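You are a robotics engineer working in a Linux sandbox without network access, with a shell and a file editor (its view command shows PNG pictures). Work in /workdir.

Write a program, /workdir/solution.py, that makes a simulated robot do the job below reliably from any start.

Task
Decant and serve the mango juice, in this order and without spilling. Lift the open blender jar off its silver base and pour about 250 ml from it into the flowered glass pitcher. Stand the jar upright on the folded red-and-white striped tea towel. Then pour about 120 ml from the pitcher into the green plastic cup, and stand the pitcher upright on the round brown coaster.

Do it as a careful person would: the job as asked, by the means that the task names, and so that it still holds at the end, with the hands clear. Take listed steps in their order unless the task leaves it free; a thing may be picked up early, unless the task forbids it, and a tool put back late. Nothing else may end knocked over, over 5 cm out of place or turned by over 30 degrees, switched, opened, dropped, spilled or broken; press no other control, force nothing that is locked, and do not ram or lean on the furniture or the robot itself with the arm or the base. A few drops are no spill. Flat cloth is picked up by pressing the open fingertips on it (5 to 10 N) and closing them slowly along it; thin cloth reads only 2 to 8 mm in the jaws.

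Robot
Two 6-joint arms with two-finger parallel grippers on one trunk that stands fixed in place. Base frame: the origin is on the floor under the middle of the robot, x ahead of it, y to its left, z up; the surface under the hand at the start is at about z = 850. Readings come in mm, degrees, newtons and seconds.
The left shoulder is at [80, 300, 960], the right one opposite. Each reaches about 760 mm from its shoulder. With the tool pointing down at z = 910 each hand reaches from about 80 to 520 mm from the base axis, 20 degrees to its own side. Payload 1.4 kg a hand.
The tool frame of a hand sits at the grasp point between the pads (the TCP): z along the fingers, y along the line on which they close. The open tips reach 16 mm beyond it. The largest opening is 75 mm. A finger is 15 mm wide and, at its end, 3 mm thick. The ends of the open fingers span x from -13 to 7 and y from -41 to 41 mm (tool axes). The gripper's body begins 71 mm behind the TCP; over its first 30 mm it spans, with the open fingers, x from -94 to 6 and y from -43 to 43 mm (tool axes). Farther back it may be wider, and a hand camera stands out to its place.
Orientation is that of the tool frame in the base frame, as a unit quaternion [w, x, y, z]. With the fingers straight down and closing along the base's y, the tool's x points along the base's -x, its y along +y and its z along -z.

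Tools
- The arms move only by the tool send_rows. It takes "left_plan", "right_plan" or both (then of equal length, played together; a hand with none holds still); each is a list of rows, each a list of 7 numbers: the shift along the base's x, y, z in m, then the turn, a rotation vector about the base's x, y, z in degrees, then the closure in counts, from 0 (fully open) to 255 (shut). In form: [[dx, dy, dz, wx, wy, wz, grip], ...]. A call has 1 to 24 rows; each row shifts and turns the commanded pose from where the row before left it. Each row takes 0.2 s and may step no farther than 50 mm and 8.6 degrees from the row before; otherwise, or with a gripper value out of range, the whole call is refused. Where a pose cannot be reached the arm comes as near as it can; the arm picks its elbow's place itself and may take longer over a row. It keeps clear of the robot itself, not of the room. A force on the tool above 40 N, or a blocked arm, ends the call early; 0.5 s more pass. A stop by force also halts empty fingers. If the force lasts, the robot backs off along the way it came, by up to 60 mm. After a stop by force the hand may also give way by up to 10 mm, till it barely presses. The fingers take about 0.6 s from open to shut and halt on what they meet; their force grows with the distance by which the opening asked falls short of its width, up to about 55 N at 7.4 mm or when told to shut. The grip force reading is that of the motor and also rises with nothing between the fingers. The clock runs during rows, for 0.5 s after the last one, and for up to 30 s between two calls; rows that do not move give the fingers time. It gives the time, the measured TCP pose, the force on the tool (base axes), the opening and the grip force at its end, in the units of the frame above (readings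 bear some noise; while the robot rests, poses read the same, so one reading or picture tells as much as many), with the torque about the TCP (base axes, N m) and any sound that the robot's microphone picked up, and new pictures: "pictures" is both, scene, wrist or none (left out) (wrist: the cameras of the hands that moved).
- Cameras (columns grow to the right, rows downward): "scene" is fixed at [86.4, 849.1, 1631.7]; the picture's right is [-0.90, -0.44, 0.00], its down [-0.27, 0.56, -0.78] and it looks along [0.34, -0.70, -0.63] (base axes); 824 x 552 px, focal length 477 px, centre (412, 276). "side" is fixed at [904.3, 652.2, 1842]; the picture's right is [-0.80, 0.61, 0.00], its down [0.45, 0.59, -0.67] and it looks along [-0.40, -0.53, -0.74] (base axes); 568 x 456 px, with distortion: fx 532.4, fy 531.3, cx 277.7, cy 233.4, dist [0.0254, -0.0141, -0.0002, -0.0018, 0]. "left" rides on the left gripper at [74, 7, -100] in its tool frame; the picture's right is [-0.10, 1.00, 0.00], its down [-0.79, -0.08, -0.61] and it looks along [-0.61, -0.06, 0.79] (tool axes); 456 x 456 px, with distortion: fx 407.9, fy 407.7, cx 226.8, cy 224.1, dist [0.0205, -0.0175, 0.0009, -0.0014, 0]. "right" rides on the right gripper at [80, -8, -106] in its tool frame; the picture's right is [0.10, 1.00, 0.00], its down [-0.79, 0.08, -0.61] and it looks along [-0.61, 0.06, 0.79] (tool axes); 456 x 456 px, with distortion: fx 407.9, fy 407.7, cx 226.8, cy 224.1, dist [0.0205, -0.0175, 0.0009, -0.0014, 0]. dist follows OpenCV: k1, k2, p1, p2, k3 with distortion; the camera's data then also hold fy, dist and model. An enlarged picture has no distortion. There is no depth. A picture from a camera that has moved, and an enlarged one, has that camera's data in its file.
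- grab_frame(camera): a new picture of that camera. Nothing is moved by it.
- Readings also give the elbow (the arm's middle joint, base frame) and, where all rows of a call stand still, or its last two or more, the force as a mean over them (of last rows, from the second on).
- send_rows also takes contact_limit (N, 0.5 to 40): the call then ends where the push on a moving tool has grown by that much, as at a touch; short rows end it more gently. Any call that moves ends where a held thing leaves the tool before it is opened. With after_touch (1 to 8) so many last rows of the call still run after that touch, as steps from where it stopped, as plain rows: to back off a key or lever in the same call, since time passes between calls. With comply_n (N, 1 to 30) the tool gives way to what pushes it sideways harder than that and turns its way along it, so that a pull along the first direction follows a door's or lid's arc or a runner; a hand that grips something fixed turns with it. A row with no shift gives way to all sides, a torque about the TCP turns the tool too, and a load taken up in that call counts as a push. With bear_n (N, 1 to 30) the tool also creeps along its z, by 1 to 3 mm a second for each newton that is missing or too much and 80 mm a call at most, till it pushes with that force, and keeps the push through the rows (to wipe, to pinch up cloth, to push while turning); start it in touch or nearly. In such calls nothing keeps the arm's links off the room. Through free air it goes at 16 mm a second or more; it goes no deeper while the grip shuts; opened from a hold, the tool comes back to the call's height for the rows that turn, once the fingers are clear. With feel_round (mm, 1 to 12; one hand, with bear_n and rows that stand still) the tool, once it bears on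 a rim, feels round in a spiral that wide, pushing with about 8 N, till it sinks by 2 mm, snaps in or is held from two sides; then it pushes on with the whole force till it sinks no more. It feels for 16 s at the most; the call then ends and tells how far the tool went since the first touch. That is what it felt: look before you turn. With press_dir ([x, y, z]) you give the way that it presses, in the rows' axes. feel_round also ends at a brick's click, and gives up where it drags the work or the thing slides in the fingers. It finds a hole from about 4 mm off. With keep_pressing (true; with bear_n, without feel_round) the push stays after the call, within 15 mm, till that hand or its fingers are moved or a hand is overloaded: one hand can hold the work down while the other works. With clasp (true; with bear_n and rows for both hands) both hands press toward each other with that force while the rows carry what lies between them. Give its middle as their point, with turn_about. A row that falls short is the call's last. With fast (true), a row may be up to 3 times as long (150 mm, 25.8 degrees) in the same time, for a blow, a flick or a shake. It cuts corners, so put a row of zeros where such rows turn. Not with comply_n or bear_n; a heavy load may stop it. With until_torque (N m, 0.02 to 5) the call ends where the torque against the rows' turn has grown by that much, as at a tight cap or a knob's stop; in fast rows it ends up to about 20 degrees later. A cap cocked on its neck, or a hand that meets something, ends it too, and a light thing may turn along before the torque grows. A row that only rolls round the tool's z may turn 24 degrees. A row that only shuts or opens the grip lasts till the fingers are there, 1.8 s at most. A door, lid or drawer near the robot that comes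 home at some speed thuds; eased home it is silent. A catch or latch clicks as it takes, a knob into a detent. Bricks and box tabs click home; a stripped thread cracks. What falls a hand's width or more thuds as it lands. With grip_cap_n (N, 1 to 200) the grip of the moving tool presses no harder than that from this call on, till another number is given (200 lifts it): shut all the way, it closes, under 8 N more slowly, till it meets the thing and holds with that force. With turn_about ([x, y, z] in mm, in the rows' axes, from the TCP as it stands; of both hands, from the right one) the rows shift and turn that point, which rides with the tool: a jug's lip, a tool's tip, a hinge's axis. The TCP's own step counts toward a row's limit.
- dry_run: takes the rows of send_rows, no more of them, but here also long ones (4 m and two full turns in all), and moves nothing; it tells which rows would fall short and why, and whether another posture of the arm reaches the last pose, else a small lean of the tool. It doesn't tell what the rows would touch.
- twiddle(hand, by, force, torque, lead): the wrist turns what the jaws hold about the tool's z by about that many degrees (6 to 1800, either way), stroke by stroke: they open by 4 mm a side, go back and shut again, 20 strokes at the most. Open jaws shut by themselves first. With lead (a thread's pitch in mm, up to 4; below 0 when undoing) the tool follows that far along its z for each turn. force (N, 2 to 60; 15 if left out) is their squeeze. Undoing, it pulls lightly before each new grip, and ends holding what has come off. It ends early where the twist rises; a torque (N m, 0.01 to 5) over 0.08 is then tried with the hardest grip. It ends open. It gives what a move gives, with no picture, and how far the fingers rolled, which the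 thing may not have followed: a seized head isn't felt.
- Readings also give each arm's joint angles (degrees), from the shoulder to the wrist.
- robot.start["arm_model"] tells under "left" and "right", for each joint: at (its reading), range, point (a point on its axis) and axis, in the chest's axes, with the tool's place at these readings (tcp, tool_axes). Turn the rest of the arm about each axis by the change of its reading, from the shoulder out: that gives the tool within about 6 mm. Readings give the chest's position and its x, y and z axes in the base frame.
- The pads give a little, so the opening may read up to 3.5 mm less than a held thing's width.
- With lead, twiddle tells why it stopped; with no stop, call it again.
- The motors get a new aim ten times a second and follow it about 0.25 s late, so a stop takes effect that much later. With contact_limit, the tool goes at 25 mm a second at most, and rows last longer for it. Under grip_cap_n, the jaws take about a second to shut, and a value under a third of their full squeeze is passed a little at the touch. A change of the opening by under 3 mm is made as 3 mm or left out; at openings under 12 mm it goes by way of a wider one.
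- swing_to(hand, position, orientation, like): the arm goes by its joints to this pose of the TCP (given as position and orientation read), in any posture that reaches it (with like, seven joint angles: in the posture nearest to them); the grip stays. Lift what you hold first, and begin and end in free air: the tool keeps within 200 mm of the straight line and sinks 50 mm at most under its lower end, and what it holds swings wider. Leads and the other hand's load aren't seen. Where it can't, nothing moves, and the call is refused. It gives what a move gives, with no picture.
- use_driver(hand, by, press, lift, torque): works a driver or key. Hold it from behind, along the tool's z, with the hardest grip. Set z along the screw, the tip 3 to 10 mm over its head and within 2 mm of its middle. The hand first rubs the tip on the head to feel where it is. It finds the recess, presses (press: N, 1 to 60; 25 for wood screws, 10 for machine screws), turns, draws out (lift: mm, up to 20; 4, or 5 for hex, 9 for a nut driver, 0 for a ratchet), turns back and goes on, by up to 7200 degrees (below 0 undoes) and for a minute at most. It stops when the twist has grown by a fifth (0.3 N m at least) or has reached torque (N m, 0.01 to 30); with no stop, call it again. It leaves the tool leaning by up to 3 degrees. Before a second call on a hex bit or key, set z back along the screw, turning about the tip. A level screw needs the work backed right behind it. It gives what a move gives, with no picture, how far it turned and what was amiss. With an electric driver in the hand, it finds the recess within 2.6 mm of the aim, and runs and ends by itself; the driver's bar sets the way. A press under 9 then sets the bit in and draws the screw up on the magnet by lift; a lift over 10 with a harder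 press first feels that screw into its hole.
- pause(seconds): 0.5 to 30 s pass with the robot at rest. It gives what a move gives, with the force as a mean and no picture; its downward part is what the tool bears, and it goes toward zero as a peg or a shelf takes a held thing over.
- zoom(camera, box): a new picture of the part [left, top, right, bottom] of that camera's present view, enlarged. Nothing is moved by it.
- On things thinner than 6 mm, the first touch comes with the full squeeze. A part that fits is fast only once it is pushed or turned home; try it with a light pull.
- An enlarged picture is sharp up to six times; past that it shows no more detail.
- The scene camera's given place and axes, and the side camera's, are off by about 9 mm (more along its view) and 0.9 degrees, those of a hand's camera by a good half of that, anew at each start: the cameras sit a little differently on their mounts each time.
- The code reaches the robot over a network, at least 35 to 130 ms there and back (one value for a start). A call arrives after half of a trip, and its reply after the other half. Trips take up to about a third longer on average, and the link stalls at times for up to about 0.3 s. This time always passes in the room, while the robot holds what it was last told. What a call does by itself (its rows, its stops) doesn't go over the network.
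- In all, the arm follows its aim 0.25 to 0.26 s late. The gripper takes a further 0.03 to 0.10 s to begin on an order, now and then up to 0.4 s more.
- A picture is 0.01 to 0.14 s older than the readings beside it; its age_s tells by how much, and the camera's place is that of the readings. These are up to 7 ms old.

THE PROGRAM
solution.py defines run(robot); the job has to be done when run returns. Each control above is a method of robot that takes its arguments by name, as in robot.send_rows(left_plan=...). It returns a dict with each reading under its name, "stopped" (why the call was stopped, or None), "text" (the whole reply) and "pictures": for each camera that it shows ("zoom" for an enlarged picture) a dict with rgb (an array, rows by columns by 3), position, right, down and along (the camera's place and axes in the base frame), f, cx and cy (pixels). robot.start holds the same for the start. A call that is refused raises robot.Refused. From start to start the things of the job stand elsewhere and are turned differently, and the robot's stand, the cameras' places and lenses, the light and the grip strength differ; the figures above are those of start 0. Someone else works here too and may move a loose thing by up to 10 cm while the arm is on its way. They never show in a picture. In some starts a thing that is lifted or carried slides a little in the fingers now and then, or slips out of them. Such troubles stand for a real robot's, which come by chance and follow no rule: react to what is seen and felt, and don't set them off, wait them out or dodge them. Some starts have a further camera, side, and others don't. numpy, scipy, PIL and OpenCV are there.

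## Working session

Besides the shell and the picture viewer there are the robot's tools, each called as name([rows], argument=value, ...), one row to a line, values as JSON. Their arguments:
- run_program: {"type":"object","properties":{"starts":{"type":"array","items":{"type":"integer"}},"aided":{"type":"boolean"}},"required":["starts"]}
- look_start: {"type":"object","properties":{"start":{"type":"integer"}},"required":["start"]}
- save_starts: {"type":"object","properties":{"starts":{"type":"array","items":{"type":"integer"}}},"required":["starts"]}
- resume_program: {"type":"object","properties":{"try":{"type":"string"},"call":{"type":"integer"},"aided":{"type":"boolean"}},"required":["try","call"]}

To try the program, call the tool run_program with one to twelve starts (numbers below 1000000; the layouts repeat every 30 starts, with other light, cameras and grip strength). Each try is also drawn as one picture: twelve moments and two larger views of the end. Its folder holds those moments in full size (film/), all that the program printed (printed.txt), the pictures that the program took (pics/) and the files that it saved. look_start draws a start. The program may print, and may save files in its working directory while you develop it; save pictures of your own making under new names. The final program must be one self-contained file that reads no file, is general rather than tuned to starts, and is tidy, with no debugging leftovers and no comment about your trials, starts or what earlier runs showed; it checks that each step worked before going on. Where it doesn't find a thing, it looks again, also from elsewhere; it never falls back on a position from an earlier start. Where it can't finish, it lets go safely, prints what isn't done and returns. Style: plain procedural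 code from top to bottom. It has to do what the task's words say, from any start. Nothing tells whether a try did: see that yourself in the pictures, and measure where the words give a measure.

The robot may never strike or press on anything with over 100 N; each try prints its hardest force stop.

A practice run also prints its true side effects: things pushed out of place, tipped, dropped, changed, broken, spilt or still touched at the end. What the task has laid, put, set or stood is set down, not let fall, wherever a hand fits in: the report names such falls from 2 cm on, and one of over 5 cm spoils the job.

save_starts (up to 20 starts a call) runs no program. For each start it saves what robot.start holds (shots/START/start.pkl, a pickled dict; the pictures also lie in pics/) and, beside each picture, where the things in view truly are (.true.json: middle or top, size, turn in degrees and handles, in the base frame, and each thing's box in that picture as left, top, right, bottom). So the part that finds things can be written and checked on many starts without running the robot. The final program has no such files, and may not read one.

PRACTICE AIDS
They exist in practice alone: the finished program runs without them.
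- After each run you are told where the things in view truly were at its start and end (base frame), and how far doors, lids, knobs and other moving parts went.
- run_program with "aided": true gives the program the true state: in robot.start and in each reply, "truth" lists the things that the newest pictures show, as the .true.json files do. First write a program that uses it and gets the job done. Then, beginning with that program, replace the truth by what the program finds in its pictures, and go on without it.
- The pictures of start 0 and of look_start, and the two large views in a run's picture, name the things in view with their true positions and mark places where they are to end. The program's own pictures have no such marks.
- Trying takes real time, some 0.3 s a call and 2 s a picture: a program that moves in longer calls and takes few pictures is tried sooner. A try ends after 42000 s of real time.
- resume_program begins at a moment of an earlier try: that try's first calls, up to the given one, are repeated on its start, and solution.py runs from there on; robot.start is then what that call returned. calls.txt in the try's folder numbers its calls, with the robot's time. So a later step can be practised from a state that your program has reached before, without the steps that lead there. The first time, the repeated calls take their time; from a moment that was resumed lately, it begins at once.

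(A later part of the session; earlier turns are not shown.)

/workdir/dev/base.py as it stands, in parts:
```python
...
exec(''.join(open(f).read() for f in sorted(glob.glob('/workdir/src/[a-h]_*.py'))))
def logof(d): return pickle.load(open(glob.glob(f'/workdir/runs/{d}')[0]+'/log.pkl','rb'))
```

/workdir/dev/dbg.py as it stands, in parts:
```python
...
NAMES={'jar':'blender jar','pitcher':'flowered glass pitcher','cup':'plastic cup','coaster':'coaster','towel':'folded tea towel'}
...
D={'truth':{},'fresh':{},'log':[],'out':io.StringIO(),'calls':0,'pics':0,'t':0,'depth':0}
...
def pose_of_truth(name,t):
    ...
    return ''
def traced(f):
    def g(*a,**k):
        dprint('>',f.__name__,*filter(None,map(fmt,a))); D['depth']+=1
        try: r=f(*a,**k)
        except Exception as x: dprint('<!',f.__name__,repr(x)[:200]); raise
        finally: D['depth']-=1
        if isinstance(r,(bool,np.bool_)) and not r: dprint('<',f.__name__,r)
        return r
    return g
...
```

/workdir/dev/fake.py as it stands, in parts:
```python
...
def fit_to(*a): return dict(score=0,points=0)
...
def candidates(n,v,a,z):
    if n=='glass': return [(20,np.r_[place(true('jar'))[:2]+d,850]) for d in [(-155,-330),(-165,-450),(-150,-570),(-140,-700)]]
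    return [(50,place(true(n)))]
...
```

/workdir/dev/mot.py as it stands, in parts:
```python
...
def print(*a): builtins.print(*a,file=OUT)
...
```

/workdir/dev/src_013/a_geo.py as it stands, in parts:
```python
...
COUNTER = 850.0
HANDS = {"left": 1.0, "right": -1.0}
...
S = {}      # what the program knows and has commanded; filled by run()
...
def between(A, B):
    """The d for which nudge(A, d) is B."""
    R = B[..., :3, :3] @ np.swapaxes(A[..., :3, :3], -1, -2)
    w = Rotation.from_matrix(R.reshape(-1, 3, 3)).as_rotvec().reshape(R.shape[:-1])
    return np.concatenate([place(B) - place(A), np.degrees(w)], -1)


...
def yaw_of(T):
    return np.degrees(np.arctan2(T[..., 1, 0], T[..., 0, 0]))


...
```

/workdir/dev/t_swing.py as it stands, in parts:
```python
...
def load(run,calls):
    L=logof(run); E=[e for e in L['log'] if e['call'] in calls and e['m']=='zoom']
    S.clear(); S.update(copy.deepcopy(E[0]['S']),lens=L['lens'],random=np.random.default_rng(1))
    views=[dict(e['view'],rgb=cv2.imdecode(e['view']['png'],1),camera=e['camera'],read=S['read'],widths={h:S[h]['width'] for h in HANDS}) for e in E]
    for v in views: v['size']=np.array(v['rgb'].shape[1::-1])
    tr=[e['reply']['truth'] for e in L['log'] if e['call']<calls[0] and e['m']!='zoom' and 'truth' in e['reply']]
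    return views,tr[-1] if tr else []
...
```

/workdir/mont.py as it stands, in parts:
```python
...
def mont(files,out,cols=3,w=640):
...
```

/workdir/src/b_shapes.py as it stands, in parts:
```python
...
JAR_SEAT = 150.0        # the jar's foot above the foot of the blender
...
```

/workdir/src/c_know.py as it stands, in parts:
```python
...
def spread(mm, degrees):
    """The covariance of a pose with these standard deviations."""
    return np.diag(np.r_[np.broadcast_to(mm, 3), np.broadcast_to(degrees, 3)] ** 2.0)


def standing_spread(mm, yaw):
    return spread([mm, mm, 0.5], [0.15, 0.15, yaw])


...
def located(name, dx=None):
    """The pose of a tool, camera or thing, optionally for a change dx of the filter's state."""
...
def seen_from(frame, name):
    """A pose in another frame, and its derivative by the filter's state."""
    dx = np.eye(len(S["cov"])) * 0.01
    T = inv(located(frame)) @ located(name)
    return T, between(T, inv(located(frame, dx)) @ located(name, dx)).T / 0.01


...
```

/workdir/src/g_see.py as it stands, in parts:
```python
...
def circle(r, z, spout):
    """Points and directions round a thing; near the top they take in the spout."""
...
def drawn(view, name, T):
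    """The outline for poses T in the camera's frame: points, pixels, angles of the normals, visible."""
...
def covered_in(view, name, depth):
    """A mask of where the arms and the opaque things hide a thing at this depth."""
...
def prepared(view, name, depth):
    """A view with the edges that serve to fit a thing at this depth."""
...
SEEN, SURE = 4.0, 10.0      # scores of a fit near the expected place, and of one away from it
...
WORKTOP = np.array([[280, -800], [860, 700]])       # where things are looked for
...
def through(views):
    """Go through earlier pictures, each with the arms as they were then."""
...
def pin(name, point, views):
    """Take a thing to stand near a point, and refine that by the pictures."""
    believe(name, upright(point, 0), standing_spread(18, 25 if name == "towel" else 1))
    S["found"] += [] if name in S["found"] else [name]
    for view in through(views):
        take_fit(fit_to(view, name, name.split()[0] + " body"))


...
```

```bash
cd /workdir && ls -d runs/*/log.pkl | sed 's/runs\///; s/\/log.pkl//' | tr '\n' ' '; echo; cat dev/show.py dev/base.py dev/rp_show.py; cat dev/pulses.py
```

```text
004_start3 005_start3 006_start3 007_start3 008_start3 009_start3 010_start0 010_start17 010_start5 010_start7 011_start0 011_start3 012_start1 012_start10 012_start13 012_start16 012_start18 012_start2 012_start22 012_start23 012_start27 012_start29 012_start5 012_start8 013_start0 013_start10 013_start12 013_start27 013_start3 013_start5 023_start10 024_start10 025_start30 025_start31 025_start53 025_start57 
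"show.py RUN call:name ... : fit from the logged state, and draw"
__name__='x'; exec(open('/workdir/dev/t_swing.py').read())
sys.path.insert(0,'/workdir'); from mont import mont
tiles=[]; run=None
for a in sys.argv[1:]:
    if ':' not in a: run=a; continue
    call,name=a.split(':'); (v,),tr=load(run,[int(call)]); fit=fit_to(v,name,name)
    im=v['rgb'][...,::-1].copy(); T=seen_from(v['camera']+' camera',name)[0]; _,px,_,seen=drawn(v,name,T); k=2
    cov=covered_in(v,name,T[2,3]); im[cov]=im[cov]*.6
    im=cv2.resize(im,None,fx=k,fy=k,interpolation=cv2.INTER_CUBIC)
    if 'edges' in sys.argv or 1:
        for p in prepared(v,name,T[2,3])['edges'][0]: im[int(p[1]*k),int(p[0]*k)]=(0,160,0)
    for p in px[seen][::2]: cv2.circle(im,(p*k).astype(int).tolist(),3,(255,0,0),-1)
    for p in fit.get('pixels',[]): cv2.circle(im,(p*k).astype(int).tolist(),3,(0,0,255),-1)
    cv2.putText(im,f"{call} {v['camera']} {fit['score']:.0f} sh{fit['share']:.2f} n{fit['points']}",(5,42),0,1.5,(0,0,255),3); tiles.append(im)
mont(tiles,'/workdir/v/m.jpg',3,600)
import glob,pickle,sys,numpy as np
np.set_printoptions(precision=1,suppress=True,linewidth=200)
exec(''.join(open(f).read() for f in sorted(glob.glob('/workdir/src/[a-h]_*.py'))))
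def logof(d): return pickle.load(open(glob.glob(f'/workdir/runs/{d}')[0]+'/log.pkl','rb'))
"rp_show.py RUN UNTIL [own] call:shape ... : draw the fits taken"
__name__='x'; exec(open('/workdir/dev/rp.py').read())
sys.path.insert(0,'/workdir'); from mont import mont
WANT=[a.split(':') for a in sys.argv[3:] if ':' in a]; tiles=[]
@wrap
def w_take_fit(f,fit):
    c,call,shape=fit.get('who',(0,0,''))
    if [str(call),shape.split()[0] if shape else ''] in WANT and 'pixels' in fit:
        v=fit['view']; im=v['rgb'][...,::-1].copy(); T=seen_from(c+' camera',fit['name'])[0]; _,px,_,seen=drawn(v,shape,T); k=3
        lo=np.maximum(fit['pixels'].min(0)-50,0).astype(int) if len(fit['pixels']) else np.zeros(2,int); hi=(fit['pixels'].max(0)+50).astype(int) if len(fit['pixels']) else v['size']
        cov=covered_in(v,shape.split()[0],T[2,3]); im[cov]=im[cov]*.6
        im=cv2.resize(im[lo[1]:hi[1],lo[0]:hi[0]],None,fx=k,fy=k,interpolation=cv2.INTER_CUBIC)
        for p in px[seen][::2]: cv2.circle(im,((p-lo)*k).astype(int).tolist(),2,(255,0,0),-1)
        for p in fit['pixels']: cv2.circle(im,((p-lo)*k).astype(int).tolist(),2,(0,0,255),-1)
        cv2.putText(im,f"{call} {c} {shape} {fit['score']:.0f}",(5,32),0,1.1,(0,0,255),2); tiles.append(im)
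    return f(fit)
try: run(R)
except End: pass
mont(tiles,'/workdir/v/m.jpg',3,480)
exec(open('/workdir/dev/base.py').read())
import re
NAMES={'jar':'blender jar','pitcher':'flowered glass pitcher'}
for run in sys.argv[1:]:
    L=logof(run)['log']; out=open(glob.glob(f'/workdir/runs/{run}')[0]+'/out.txt').read()
    print(run,re.findall(r'\[\d\d t\d+\] +level jar (\w+) L([\d.]+) c([\d.]+)',out))
    prev=None
    for k,e in enumerate(L):
        if e['m']=='pause' and 'pour_once' in e['stack'] and L[k+1]['m']=='send_rows':
            h=[h for h in HANDS if e['arms'][h]['holds']][0]; name=e['arms'][h]['holds']
            def tl(e): return tilt_of(tool_at(h,e['arms'][h]['aim'])@e['held'][h]),tilt_of(tool_at(h,np.delete(e['reply'][h+'_joint angles'],2)+e['off'][h])@e['held'][h]),[t['tilt'] for t in e['reply'].get('truth',[]) if t['name']==NAMES[name]]
            lv=re.findall(r'\[(\d+) t\d+\] +level (\w+) (\w+) L([\d.]+) c([\d.]+)',out); c=min(int(l[0]) for l in lv if int(l[0])>e['call'])
            a,b,d=tl(L[k-2]),tl(L[k-1]),tl(e)
            print(f"  {e['call']} {name} pre {a[0]:.1f}->{a[1]:.1f} {a[2]} top {b[0]:.1f}->{b[1]:.1f} {b[2]} after {d[1]:.1f} {d[2]} t {L[k-1]['t']-L[k-2]['t']:.1f} real {[round(L[k+j]['real']) for j in (-2,-1,0,1,2)]}",[(l[2][:2],float(l[3])) for l in lv if int(l[0])==c and float(l[4])>.3])
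```

```bash
cd /workdir && export OMP_NUM_THREADS=1 && time python dev/rp.py 025_start31 32 own v 2>&1 | cut -c1-220 | head -60
```

```text
[1 t0]      fit left 1 fingers s13 sh0.94 n67 m2.7 [-4.2 -5.7 -2.8  0.1 -0.1  0.1] 
[3 t5]      fit left 3 fingers s14 sh0.94 n67 m0.0 [-0.1 -0.1 -0.2  0.   0.   0. ] 
[4 t5]      fit right 4 fingers s12 sh0.95 n73 m5.9 [-0.9  3.8 10.3 -0.   0.   0.1] 
[6 t10]      fit right 6 fingers s16 sh0.95 n73 m0.3 [-0.  -0.2  1.1  0.   0.   0.1] 
[6 t10] > survey
[32 t47]    cand jar [(52, 782, -152), (12, 803, -233)]
[32 t47]       fit scene 7 jar body s10 sh0.76 n86 m0.5 [  5.2 -13.4   5.6   0.4   0.1  -0.1] jar[-2, -1, 0]
[32 t47]       fit scene 8 jar body s17 sh0.79 n140 m0.2 [-0.  -0.1 -2.   0.2 -0.   0.1] jar[-4, -3, 0]
[32 t47]       fit side 11 jar body s9 sh0.73 n105 m0.2 [ 0.9 -5.3  1.1  0.3  0.1 -0.1] jar[-5, -2, 0]
[32 t47]       fit side 12 jar body s15 sh0.76 n198 m1.1 [-1.5 -0.2 -6.7  0.2 -0.3  0.4] jar[-3, -7, 0]
[32 t47]       fit side 13 jar body s11 sh0.84 n110 m0.5 [-0.3  0.1  0.7 -0.  -0.2  0.2] jar[-3, -6, 0]
[32 t47]       fit left 18 jar body s4 sh0.82 n40 m0.4 [ -2.2 -16.3   3.    0.4  -0.1  -1.2] jar[-1, -6, 0]
[32 t47]       fit left 20 jar body s10 sh0.75 n153 m7.1 [25.4 26.1 -4.6 -0.5  1.8 -3. ] jar[-10, -4, 0]
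[32 t47]       fit right 29 jar body s21 sh0.71 n215 m3.5 [  2.4 -18.2   5.6   1.   -1.1   2.6] jar[-5, 0, 0]
[32 t47]       fit right 31 jar body s13 sh0.81 n95 m0.6 [ 0.4  1.6 -0.2  0.2  0.1  0.1] jar[-7, -2, 0]
[32 t47]    cand cup [(78, 468, -519)]
[32 t47]       fit scene 7 cup body s26 sh0.96 n127 m2.4 [-1.5  8.3 -3.1 -0.3  0.1 -0.1] jar[-6, -2, 0] cup[-30, -10, 0]
[32 t47]       fit scene 8 cup body s28 sh0.97 n127 m1.5 [ 1.   1.   3.  -0.4  0.1 -0.1] jar[-5, -1, 0] cup[-31, -11, 0]
[32 t47]       fit right 25 cup body s11 sh0.97 n125 m41.2 [ 17.1 -17.9  12.1   1.2  -0.3  -0.1] jar[-4, -9, 0] cup[-18, -16, 0]
[32 t47]    cand pitcher [(69, 428, -317)]
[32 t47]       fit side 11 pitcher body s32 sh0.79 n286 m1.1 [ 5.1  2.2  0.7 -0.4 -0.1  0. ] jar[-4, -7, 0] pit[-3, -10, 0] cup[-18, -15, 0]
[32 t47]       fit side 12 pitcher body s29 sh0.78 n286 m0.5 [-0.1  0.3  1.2 -0.3 -0.1  0.1] jar[-4, -7, 0] pit[-3, -10, 0] cup[-17, -14, 0]
[32 t47]       fit right 25 pitcher body s11 sh0.71 n273 m21.7 [-11.1   4.8  -5.7  -0.6   0.1  -0.7] jar[-5, -5, 1] pit[-7, -6, 0] cup[-11, -12, -1]
[32 t47]       fit right 27 pitcher body s11 sh0.88 n75 m1.9 [-1.6  1.  -0.3 -0.2  0.1  0.1] jar[-5, -4, 1] pit[-8, -6, 0] cup[-11, -11, -1]
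[32 t47]    cand towel [(27, 439, 133)]
[32 t47]       fit side 12 towel body s12 sh0.64 n157 m2.2 [ -3.7  -2.4   2.    0.2 -20.9 -24.6] jar[-5, -4, 1] pit[-8, -6, 0] cup[-11, -11, -1] tow[-6, -8, 0]
[32 t47]       fit side 13 towel body s17 sh0.70 n157 m0.5 [ 0.3  0.1 -0.7  0.1 -0.1  0.2] jar[-5, -4, 1] pit[-8, -6, 0] cup[-11, -11, -1] tow[-5, -8, 0]
[32 t47]    cand coaster [(32, 417, -127)]
[32 t47]       fit left 18 coaster body s11 sh0.95 n43 m1.1 [14.7 -0.8 10.2 -0.1  0.1 -0.1] jar[-5, -4, 1] pit[-8, -6, 0] cup[-11, -11, -1] coa[10, -24, 0] tow[-6, -8, 0]
[32 t47] cpu 13 real 13 pics 20 {'jar': 325, 'pitcher': 0, 'cup': 0}

real	0m13.313s
user	0m12.400s
sys	0m1.113s
```

```bash
cd /workdir && export OMP_NUM_THREADS=1 && python - <<'E'
import pickle,glob,itertools
for r in ['012_start1','013_start0','025_start30','011_start0']:
    L=pickle.load(open(f'runs/{r}/log.pkl','rb'))
    print(r,'truth' in L['start'],list(L['start']['pictures']),[ (k,len(list(g))) for k,g in itertools.groupby([(e['m'][0]+':'+(e.get('camera') or '')[:2]+':'+'/'.join(s for s in e.get('stack',[]) if s in('check_fingers','sweep','close_look','look_round','survey','pick_up'))) for e in L['log'][:60] if e['m']=='zoom'])])
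    print([k for k in L['log'][0]], [k for k in L['log'][0].get('view',{})])
E
cat dev/t_swing.py | head -30
```

```text
exec(open('/workdir/dev/base.py').read())
import copy,time
NAMES={'jar':'blender jar','pitcher':'flowered glass pitcher'}
def load(run,calls):
    L=logof(run); E=[e for e in L['log'] if e['call'] in calls and e['m']=='zoom']
    S.clear(); S.update(copy.deepcopy(E[0]['S']),lens=L['lens'],random=np.random.default_rng(1))
    views=[dict(e['view'],rgb=cv2.imdecode(e['view']['png'],1),camera=e['camera'],read=S['read'],widths={h:S[h]['width'] for h in HANDS}) for e in E]
    for v in views: v['size']=np.array(v['rgb'].shape[1::-1])
    tr=[e['reply']['truth'] for e in L['log'] if e['call']<calls[0] and e['m']!='zoom' and 'truth' in e['reply']]
    return views,tr[-1] if tr else []
if __name__=='__main__':
  for run,calls in (('013_start0',[294]),('013_start0',[294,295]),('013_start0',[294,295,296]),('013_start0',[311,312,313]),('013_start0',[327,328,329]),('013_start0',[327,328,329,330]),('013_start10',[260]),('013_start10',[260,261]),('013_start10',[260,261,262]),('013_start10',[266]),('013_start10',[266,267]),('013_start10',[266,267,268]),('013_start12',[106]),('013_start12',[106,107])):
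    views,tr=load(run,calls); h=[h for h in HANDS if S[h]['holds']][0]; name=S[h]['holds']
    t=time.time(); r=recognised(name,views); t=time.time()-t
    d=Rotation.from_matrix((S['pose'][name]@S[h]['grasp'])[:3,:3]).as_euler('YZX',degrees=True)
    print(run,calls,r,'rot',d,'rod',(carry(S['pose'][name],place(S[h]['grasp'])[None]))[0],'tilt',tilt_of(located(name)).round(),'centre',carry(located(name),[[16.5,0,108]] if name=='pitcher' else [[24,0,116]])[0].round(),[(x['tilt'],x['centre']) for x in tr if x['name']==NAMES[name]],[(v['camera'][:2],round(f['score']),round(float(f['share']),2)) for v in views for f in [fit_to(v,name,name)]],f'{t:.1f}s')Traceback (most recent call last):
  File "<stdin>", line 4, in <module>
KeyError: 'start'
```

```bash
cd /workdir && export OMP_NUM_THREADS=1 && python - <<'E'
import pickle,glob,itertools
for r in ['012_start1','013_start0','025_start30','011_start0','010_start5']:
    L=pickle.load(open(f'runs/{r}/log.pkl','rb'))
    print(r,list(L) if isinstance(L,dict) else type(L))
    L=L['log'] if isinstance(L,dict) else L
    Z=[e for e in L[:70] if e['m']=='zoom']
    print([k for k in Z[0]], list(Z[0].get('S',{})))
    print([ (e['call'],(e.get('camera') or '')[:2],(e.get('stack') or ['?'])[-3:-1]) for e in Z])
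    print(any('truth' in e['reply'] for e in L))
E
```

```text
012_start1 ['log', 'lens']
['call', 'real', 'm', 'stack', 'reply', 'view', 'camera', 'S'] ['pose', 'parent', 'order', 'found', 'cov', 'juice', 'left', 'right']
[(3, 'sc', ['run', 'survey']), (4, 'si', ['run', 'survey']), (5, 'sc', ['run', 'survey']), (6, 'sc', ['run', 'survey']), (7, 'sc', ['run', 'survey']), (8, 'sc', ['run', 'survey']), (9, 'si', ['run', 'survey']), (10, 'si', ['run', 'survey']), (11, 'si', ['run', 'survey']), (12, 'si', ['run', 'survey']), (14, 'le', ['run', 'survey']), (16, 'le', ['run', 'survey']), (20, 'ri', ['run', 'survey']), (22, 'ri', ['run', 'survey']), (25, 'sc', ['inspect', 'look']), (26, 'si', ['inspect', 'look']), (27, 'ri', ['inspect', 'look']), (33, 'ri', ['reach_grasp', 'look']), (35, 'ri', ['reach_grasp', 'look']), (41, 'ri', ['reach_grasp', 'look']), (43, 'ri', ['reach_grasp', 'look']), (46, 'ri', ['grip_and_lift', 'look']), (49, 'ri', ['grip_and_lift', 'look']), (58, 'sc', ['inspect', 'look']), (59, 'si', ['inspect', 'look']), (60, 'ri', ['inspect', 'look']), (62, 'sc', ['inspect', 'look']), (63, 'si', ['inspect', 'look']), (64, 'ri', ['inspect', 'look']), (68, 'ri', ['reach_grasp', 'look']), (70, 'ri', ['reach_grasp', 'look'])]
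True
013_start0 ['log', 'start', 'lens']
['call', 'real', 'm', 't', 'stack', 'reply', 'view', 'camera', 'S'] ['pose', 'parent', 'order', 'cov', 'found', 'done', 'clutter', 'juice', 'read', 'left', 'right']
[(1, 'le', ['raise_arms', 'check_fingers']), (3, 'le', ['raise_arms', 'check_fingers']), (4, 'ri', ['raise_arms', 'check_fingers']), (6, 'ri', ['raise_arms', 'check_fingers']), (7, 'sc', ['run', 'survey']), (8, 'sc', ['run', 'survey']), (9, 'sc', ['run', 'survey']), (10, 'sc', ['run', 'survey']), (11, 'si', ['run', 'survey']), (12, 'si', ['run', 'survey']), (13, 'si', ['run', 'survey']), (14, 'si', ['run', 'survey']), (16, 'le', ['survey', 'sweep']), (18, 'le', ['survey', 'sweep']), (20, 'le', ['survey', 'sweep']), (22, 'le', ['survey', 'sweep']), (25, 'ri', ['survey', 'sweep']), (27, 'ri', ['survey', 'sweep']), (29, 'ri', ['survey', 'sweep']), (31, 'ri', ['survey', 'sweep']), (34, 'sc', ['close_look', 'pictures']), (35, 'si', ['close_look', 'pictures']), (36, 'le', ['close_look', 'pictures']), (39, 'sc', ['close_look', 'pictures']), (40, 'si', ['close_look', 'pictures']), (41, 'le', ['close_look', 'pictures']), (44, 'ri', ['run', 'survey']), (46, 'sc', ['look', 'pictures']), (47, 'si', ['look', 'pictures']), (48, 'si', ['look', 'pictures']), (49, 'sc', ['look', 'pictures']), (50, 'si', ['look', 'pictures']), (51, 'sc', ['look', 'pictures']), (52, 'si', ['look', 'pictures']), (54, 'sc', ['look', 'pictures']), (55, 'si', ['look', 'pictures']), (56, 'le', ['look', 'pictures']), (62, 'le', ['look', 'pictures']), (63, 'sc', ['look', 'pictures']), (64, 'si', ['look', 'pictures']), (68, 'le', ['look', 'pictures'])]
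True
025_start30 ['log', 'start', 'lens']
['call', 'real', 'm', 't', 'stack', 'reply', 'view', 'camera', 'S'] ['pose', 'parent', 'order', 'cov', 'found', 'done', 'clutter', 'juice', 'read', 'left', 'right']
[(1, 'le', ['raise_arms', 'check_fingers']), (3, 'le', ['raise_arms', 'check_fingers']), (4, 'ri', ['raise_arms', 'check_fingers']), (6, 'ri', ['raise_arms', 'check_fingers']), (7, 'sc', ['run', 'survey']), (8, 'sc', ['run', 'survey']), (9, 'sc', ['run', 'survey']), (10, 'sc', ['run', 'survey']), (11, 'si', ['run', 'survey']), (12, 'si', ['run', 'survey']), (13, 'si', ['run', 'survey']), (14, 'si', ['run', 'survey']), (16, 'le', ['survey', 'sweep']), (18, 'le', ['survey', 'sweep']), (20, 'le', ['survey', 'sweep']), (22, 'le', ['survey', 'sweep']), (25, 'ri', ['survey', 'sweep']), (27, 'ri', ['survey', 'sweep']), (29, 'ri', ['survey', 'sweep']), (31, 'ri', ['survey', 'sweep']), (35, 'le', ['survey', 'sweep']), (39, 'le', ['survey', 'sweep']), (41, 'le', ['survey', 'sweep']), (44, 'le', ['survey', 'sweep']), (46, 'le', ['survey', 'sweep']), (48, 'le', ['survey', 'sweep']), (51, 'ri', ['survey', 'sweep']), (54, 'ri', ['survey', 'sweep']), (57, 'ri', ['survey', 'sweep']), (59, 'ri', ['survey', 'sweep']), (61, 'ri', ['survey', 'sweep']), (63, 'ri', ['survey', 'sweep']), (66, 'sc', ['close_look', 'pictures']), (67, 'si', ['close_look', 'pictures']), (68, 'le', ['close_look', 'pictures'])]
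True
011_start0 ['log', 'lens']
['call', 'm', 'stack', 'reply', 'view', 'camera', 'S'] ['pose', 'parent', 'order', 'found', 'cov', 'juice', 'left', 'right']
[(3, 'sc', ['run', 'survey']), (4, 'si', ['run', 'survey']), (5, 'sc', ['run', 'survey']), (6, 'sc', ['run', 'survey']), (7, 'sc', ['run', 'survey']), (8, 'sc', ['run', 'survey']), (9, 'si', ['run', 'survey']), (10, 'si', ['run', 'survey']), (11, 'si', ['run', 'survey']), (12, 'si', ['run', 'survey']), (14, 'le', ['run', 'survey']), (16, 'le', ['run', 'survey']), (19, 'ri', ['run', 'survey']), (21, 'ri', ['run', 'survey']), (24, 'sc', ['inspect', 'look']), (25, 'si', ['inspect', 'look']), (26, 'le', ['inspect', 'look']), (31, 'le', ['reach_grasp', 'look']), (33, 'le', ['reach_grasp', 'look']), (39, 'le', ['reach_grasp', 'look']), (42, 'le', ['reach_grasp', 'look']), (53, 'sc', ['inspect', 'look']), (54, 'si', ['inspect', 'look']), (55, 'le', ['inspect', 'look']), (57, 'sc', ['inspect', 'look']), (58, 'si', ['inspect', 'look']), (59, 'le', ['inspect', 'look']), (65, 'le', ['reach_grasp', 'look']), (67, 'le', ['reach_grasp', 'look'])]
True
010_start5 <class 'list'>Traceback (most recent call last):
  File "<stdin>", line 6, in <module>
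TypeError: tuple indices must be integers or slices, not str
```

```bash
cd /workdir && export OMP_NUM_THREADS=1 && cp -r src /tmp/src_before && cat > dev/t_survey.py <<'E'
"t_survey.py SRC RUN...: the finding of things on the logged survey pictures"
import sys,glob,pickle,copy,time,numpy as np,cv2
np.set_printoptions(precision=1,suppress=True,linewidth=220)
SRC=sys.argv[1]
exec(''.join(open(f).read() for f in sorted(glob.glob(SRC+'/[a-h]_*.py')))+open('/workdir/dev/dbg.py').read())
def view_of(e):
    v=dict(e['view'],rgb=cv2.imdecode(e['view']['png'],1),camera=e['camera'],read=e['S']['read'],widths={h:75. for h in HANDS},old=False,call=e['call'])
    v['size']=np.array(v['rgb'].shape[1::-1]); return v
if 'find_things' not in globals():
    def find_things(views):
        for name in ("jar", "cup", "pitcher", "towel", "coaster"):
            found = [] if name in S["found"] else candidates(name, views, WORKTOP, COUNTER + JAR_SEAT * (name == "jar"))
            if found and found[0][0] > 1.4 * SURE: pin(name, found[0][1], views)
for run_ in [a for a in sys.argv[2:] if '_' in a]:
    L=pickle.load(open(glob.glob(f'/workdir/runs/{run_}')[0]+'/log.pkl','rb')); Z=[e for e in L['log'] if e['m']=='zoom']
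    E=[e for e in Z if 'survey' in e['stack'] and e['call']<=32]
    S.clear(); S.update(copy.deepcopy(E[-1]['S']),lens=L['lens'],random=np.random.default_rng(1)); S['read']=dict(S['read'])
    S['read']={h:np.delete([e for e in L['log'] if e['call']<=33 and e['m']=='send_rows' and 'sweep' in e['stack']][-1]['reply'][h+'_joint angles'],2) for h in HANDS}
    truth={t['name']:t for e in L['log'][:45] for t in e['reply'].get('truth') or []}; truth.update({t['name']:t for t in L['start'].get('truth',[])})
    views=[view_of(e) for e in E]; D['out']=io.StringIO(); t=time.time()
    find_things(views); t=time.time()-t
    print(run_,f'{t:.0f}s',' '.join(f"{n[:3]}{between(pose_of_truth(n,truth[NAMES[n]]),located(n))[:2].round().astype(int).tolist()}" if n in S['found'] else n+' MISSING' for n in NAMES if NAMES[n] in truth))
    if 'c' in sys.argv: print(D['out'].getvalue())
    out=[]
    for n in NAMES:
        if n in S['found']:
            s=[]
            for v in through(views):
                a=fit_to(v,n,n+' body')
                if a['points']>30:
                    b=fit_to(v,n,n+' body',standing_spread(15,5)+spread([0,0,10],0))
                    if b['score']>SURE: s.append(f"{v['camera'][:2]}{a['score']:.0f}"+(f"/{b['score']:.0f}"+'!'*(b['score']>a['score']+6) if b['score']>a['score']+3 else ''))
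            out.append(n[:3]+': '+' '.join(s))
    print('    ',' | '.join(out),flush=True)
E
sed -i "s/^def traced/def traced/" dev/dbg.py
R="013_start0 013_start10 013_start12 013_start27 013_start3"; Q="013_start5 025_start30 025_start31 025_start53 025_start57"
(python dev/t_survey.py /tmp/src_before $R > /tmp/a.txt 2>&1 &  python dev/t_survey.py /tmp/src_before $Q > /tmp/b.txt 2>&1; wait); cat /tmp/a.txt /tmp/b.txt
```

```text
013_start0 9s jar[-6, -4] pit[-7, 0] cup[-13, -3] coa[-8, 2] tow[-3, 1]
Traceback (most recent call last):
  File "/workdir/dev/t_survey.py", line 32, in <module>
    if b['score']>SURE: s.append(f"{v['camera'][:2]}{a['score']:.0f}"+(f"/{b['score']:.0f}"+'!'*(b['score']>a['score']+6) if b['score']>a['score']+3 else ''))
                                                                                            ~~~^^~~~~~~~~~~~~~~~~~~~~~~~~
TypeError: can't multiply sequence by non-int of type 'numpy.bool'
013_start5 8s jar[7, 0] pit[8, 1] cup[7, 1] coa[6, 1] towel MISSING
Traceback (most recent call last):
  File "/workdir/dev/t_survey.py", line 32, in <module>
    if b['score']>SURE: s.append(f"{v['camera'][:2]}{a['score']:.0f}"+(f"/{b['score']:.0f}"+'!'*(b['score']>a['score']+6) if b['score']>a['score']+3 else ''))
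                                                                                            ~~~^^~~~~~~~~~~~~~~~~~~~~~~~~
TypeError: can't multiply sequence by non-int of type 'numpy.bool'
```

```bash
cd /workdir && export OMP_NUM_THREADS=1 && sed -i "s/'!'\*(b\['score'\]>a\['score'\]+6)/'!'*int(b['score']>a['score']+6)/" dev/t_survey.py && cat > dev/ts.sh <<'E'
R="013_start0 013_start10 013_start12 013_start27 013_start3"; Q="013_start5 025_start30 025_start31 025_start53 025_start57"
export OMP_NUM_THREADS=1; cd /workdir
(python dev/t_survey.py $1 $R $2 > /tmp/a.txt 2>&1 &  python dev/t_survey.py $1 $Q $2 > /tmp/b.txt 2>&1; wait); cat /tmp/a.txt /tmp/b.txt
E
bash dev/ts.sh /tmp/src_before
```

```text
013_start0 9s jar[-6, -4] pit[-7, 0] cup[-13, -3] coa[-8, 2] tow[-3, 1]
     jar: sc13 si12 si17 le15 le26 ri13/19 | pit: sc12 sc9 sc13 si25 si28 si28 le21 | cup: si34 si34 si38 si22 ri13/16 ri17/20 | coa: sc22 sc23 si11 si24 si24 le14 | tow: sc14 sc22 si11 si10 le13
013_start10 8s jar[-10, 0] pit[-10, 2] cup[-12, 1] coa[-11, 3] tow[-8, 4]
     jar: sc12 sc13 si15/19 si20 le12 ri20 | pit: si19 si23 si27 le16 ri17 | cup: si16 si20 si20 si23 ri31 ri24 | coa: sc16 sc17 si11 si21 si24 le21 le21 | tow: sc7/11 si11
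013_start12 9s jar[-4, 9] pit[-5, 14] cup[-6, 14] coa[-2, 15] tow[1, 15]
     jar: sc21 sc18 si13 le9 ri13 | pit: ri-6/11! | cup: sc17 sc26 sc30 sc29 si24 si23 si24 le13/17 ri24/34! | coa: sc21 sc23 sc23 si23 si24 si23 si22 le-1/13! | tow: sc12 sc11 si12 si7/10
013_start27 7s jar[-3, -2] pit[-6, -1] cup[-5, -1] coa[-3, -1] towel MISSING
     jar: sc26 sc24 si20 le17 le-3/21! | pit: sc30 sc28 sc28 si23 si29 | cup: sc25 sc29 sc31 sc17 si35 si37 ri29 | coa: sc12 sc22 sc23 si23 si23 le-10/17!
013_start3 9s jar[6, -6] pit[4, -2] cup[3, -5] coa[5, -2] tow[6, -10]
     jar: sc17 sc14 sc14 si13 le28 ri13 | pit: sc19 sc19 sc20 si20 si21 si12 le16 ri14 | cup: sc33 sc30 si32 si34 si34 le13 ri33 | coa: sc24 sc20 sc20 si16 si21 si19 le11 le12 | tow: sc14 sc11 si-8/12! si-9/12!
013_start5 8s jar[7, 0] pit[8, 1] cup[7, 1] coa[6, 1] towel MISSING
     jar: sc23 sc16 si10 si18 ri34 | pit: sc22 sc22 sc17 si30 si32 le-9/11! ri13 | cup: sc23 sc25 sc27 sc10 si15 si36 si37 ri18 ri25 | coa: sc21 sc22 sc22 si24 si24 le-16/18! ri17
025_start30 9s jar[-8, 4] pit[-6, 6] cup[-6, 5] coa[-6, 7] towel MISSING
     jar: sc21 sc22 si14 si14 ri26 | pit: sc24 sc24 sc19 si23 si20 si22 ri11 | cup: sc22 sc27 sc28 si30 si32 si33 le16/21 ri30 ri31 | coa: sc21 sc23 si23 si23 le-8/11!
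025_start31 9s jar[-4, -13] pit[-5, -12] cup[-10, -18] coa[-5, -14] tow[-3, -16]
     jar: sc10 sc16 si15 si10 ri19 ri11 | pit: si32 si29 ri22 ri12 | cup: sc21/26 sc22/27 si11/19! ri32 | coa: le11 ri21 | tow: sc-22/13! si13 si17 le-6/13!
025_start53 9s jar[3, 9] pit[2, 6] cup[-1, 3] coa[0, 6] tow[-3, 9]
     jar: sc14 sc14/18 le9 le15 ri21 | pit: sc10 sc11 si19 si21 si24 | cup: sc22 sc24 sc14 si34 si35 si35 ri10/19! | coa: sc13 sc15 sc15 si23 si23 si24 le-12/19! ri-10/11! | tow: le9
025_start57 6s jar[-10, -1] pit[-11, -1] cup[-9, -2] coa[-10, -2] tow[-10, -2]
     jar: sc10 sc21 le8/11 le11/17 | pit: sc20 sc23 le18 | cup: sc32 sc36 si18 si26 si14 le18 ri25 | coa: sc22 sc22 si23 si17 le19 le8 | tow: sc21 si17 le4/12!
```

```bash
cd /workdir && export OMP_NUM_THREADS=1 && cat > dev/t_towel.py <<'E'
import sys; args=sys.argv[1:]; sys.argv=['x','/workdir/src']
exec(open('/workdir/dev/t_survey.py').read())
sys.path.insert(0,'/workdir'); from mont import mont
tiles=[]
for run_ in args:
    L=pickle.load(open(glob.glob(f'/workdir/runs/{run_}')[0]+'/log.pkl','rb')); Z=[e for e in L['log'] if e['m']=='zoom']
    E=[e for e in Z if 'survey' in e['stack'] and e['call']<=32]
    S.clear(); S.update(copy.deepcopy([e for e in Z if 'towel' in e['S']['found']][0]['S']),lens=L['lens'],random=np.random.default_rng(1))
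    tr=[t for t in L['start']['truth'] if 'towel' in t['name']]; print(run_,tr[0] if tr else '',located('towel')[:3,3],yaw_of(located('towel')))
    for v in through([view_of(e) for e in E]):
        T=seen_from(v['camera']+' camera','towel')[0]; _,px,_,seen=drawn(v,'towel',T)
        if seen.sum()<100: continue
        fit=fit_to(v,'towel','towel',standing_spread(15,5)); k=3
        lo=np.maximum(px.min(0)-30,0).astype(int); hi=(px.max(0)+30).astype(int)
        im=v['rgb'][...,::-1].copy(); cov=covered_in(v,'towel',T[2,3]); im[cov]=im[cov]*.6
        im=cv2.resize(im[lo[1]:hi[1],lo[0]:hi[0]],None,fx=k,fy=k,interpolation=cv2.INTER_CUBIC)
        for p in prepared(v,'towel',T[2,3])['edges'][0]: cv2.circle(im,((p-lo)*k).astype(int).tolist(),1,(0,200,0),-1)
        for p in fit.get('pixels',[]): cv2.circle(im,((p-lo)*k).astype(int).tolist(),2,(255,0,0),-1)
        cv2.putText(im,f"{run_[9:]} {v['call']} {v['camera']} {fit['score']:.0f}",(5,32),0,1.1,(0,0,0),2); tiles.append(im)
mont(tiles[:16],'/workdir/v/m.jpg',4,450)
E
python dev/t_towel.py 013_start27 013_start5 025_start30 025_start53
```

```text
013_start27 {'name': 'folded tea towel', 'centre': [413.0, 502.0, 858.0], 'size': [158.0, 164.0, 17.0], 'yaw': -84.0, 'tilt': 0, 'foot_top_z': [849.0, 867.0]} [408.3 502.6 849.9] 6.061758655955229
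013_start5 {'name': 'folded tea towel', 'centre': [456.0, 451.0, 858.0], 'size': [158.0, 164.0, 17.0], 'yaw': 132.0, 'tilt': 0, 'foot_top_z': [849.0, 867.0]} [468.1 443.3 850. ] -47.663633393824
025_start30 {'name': 'folded tea towel', 'centre': [456.0, 447.0, 858.0], 'size': [158.0, 164.0, 17.0], 'yaw': -127.0, 'tilt': 0, 'foot_top_z': [849.0, 867.0]} [453.1 454.9 850. ] -36.55063183486181
025_start53 {'name': 'folded tea towel', 'centre': [369.0, 249.0, 858.0], 'size': [158.0, 164.0, 17.0], 'yaw': -19.0, 'tilt': 0, 'foot_top_z': [849.0, 867.0]} [368.4 252.9 849.9] -18.404662913428204
```

View /workdir/v/m.jpg

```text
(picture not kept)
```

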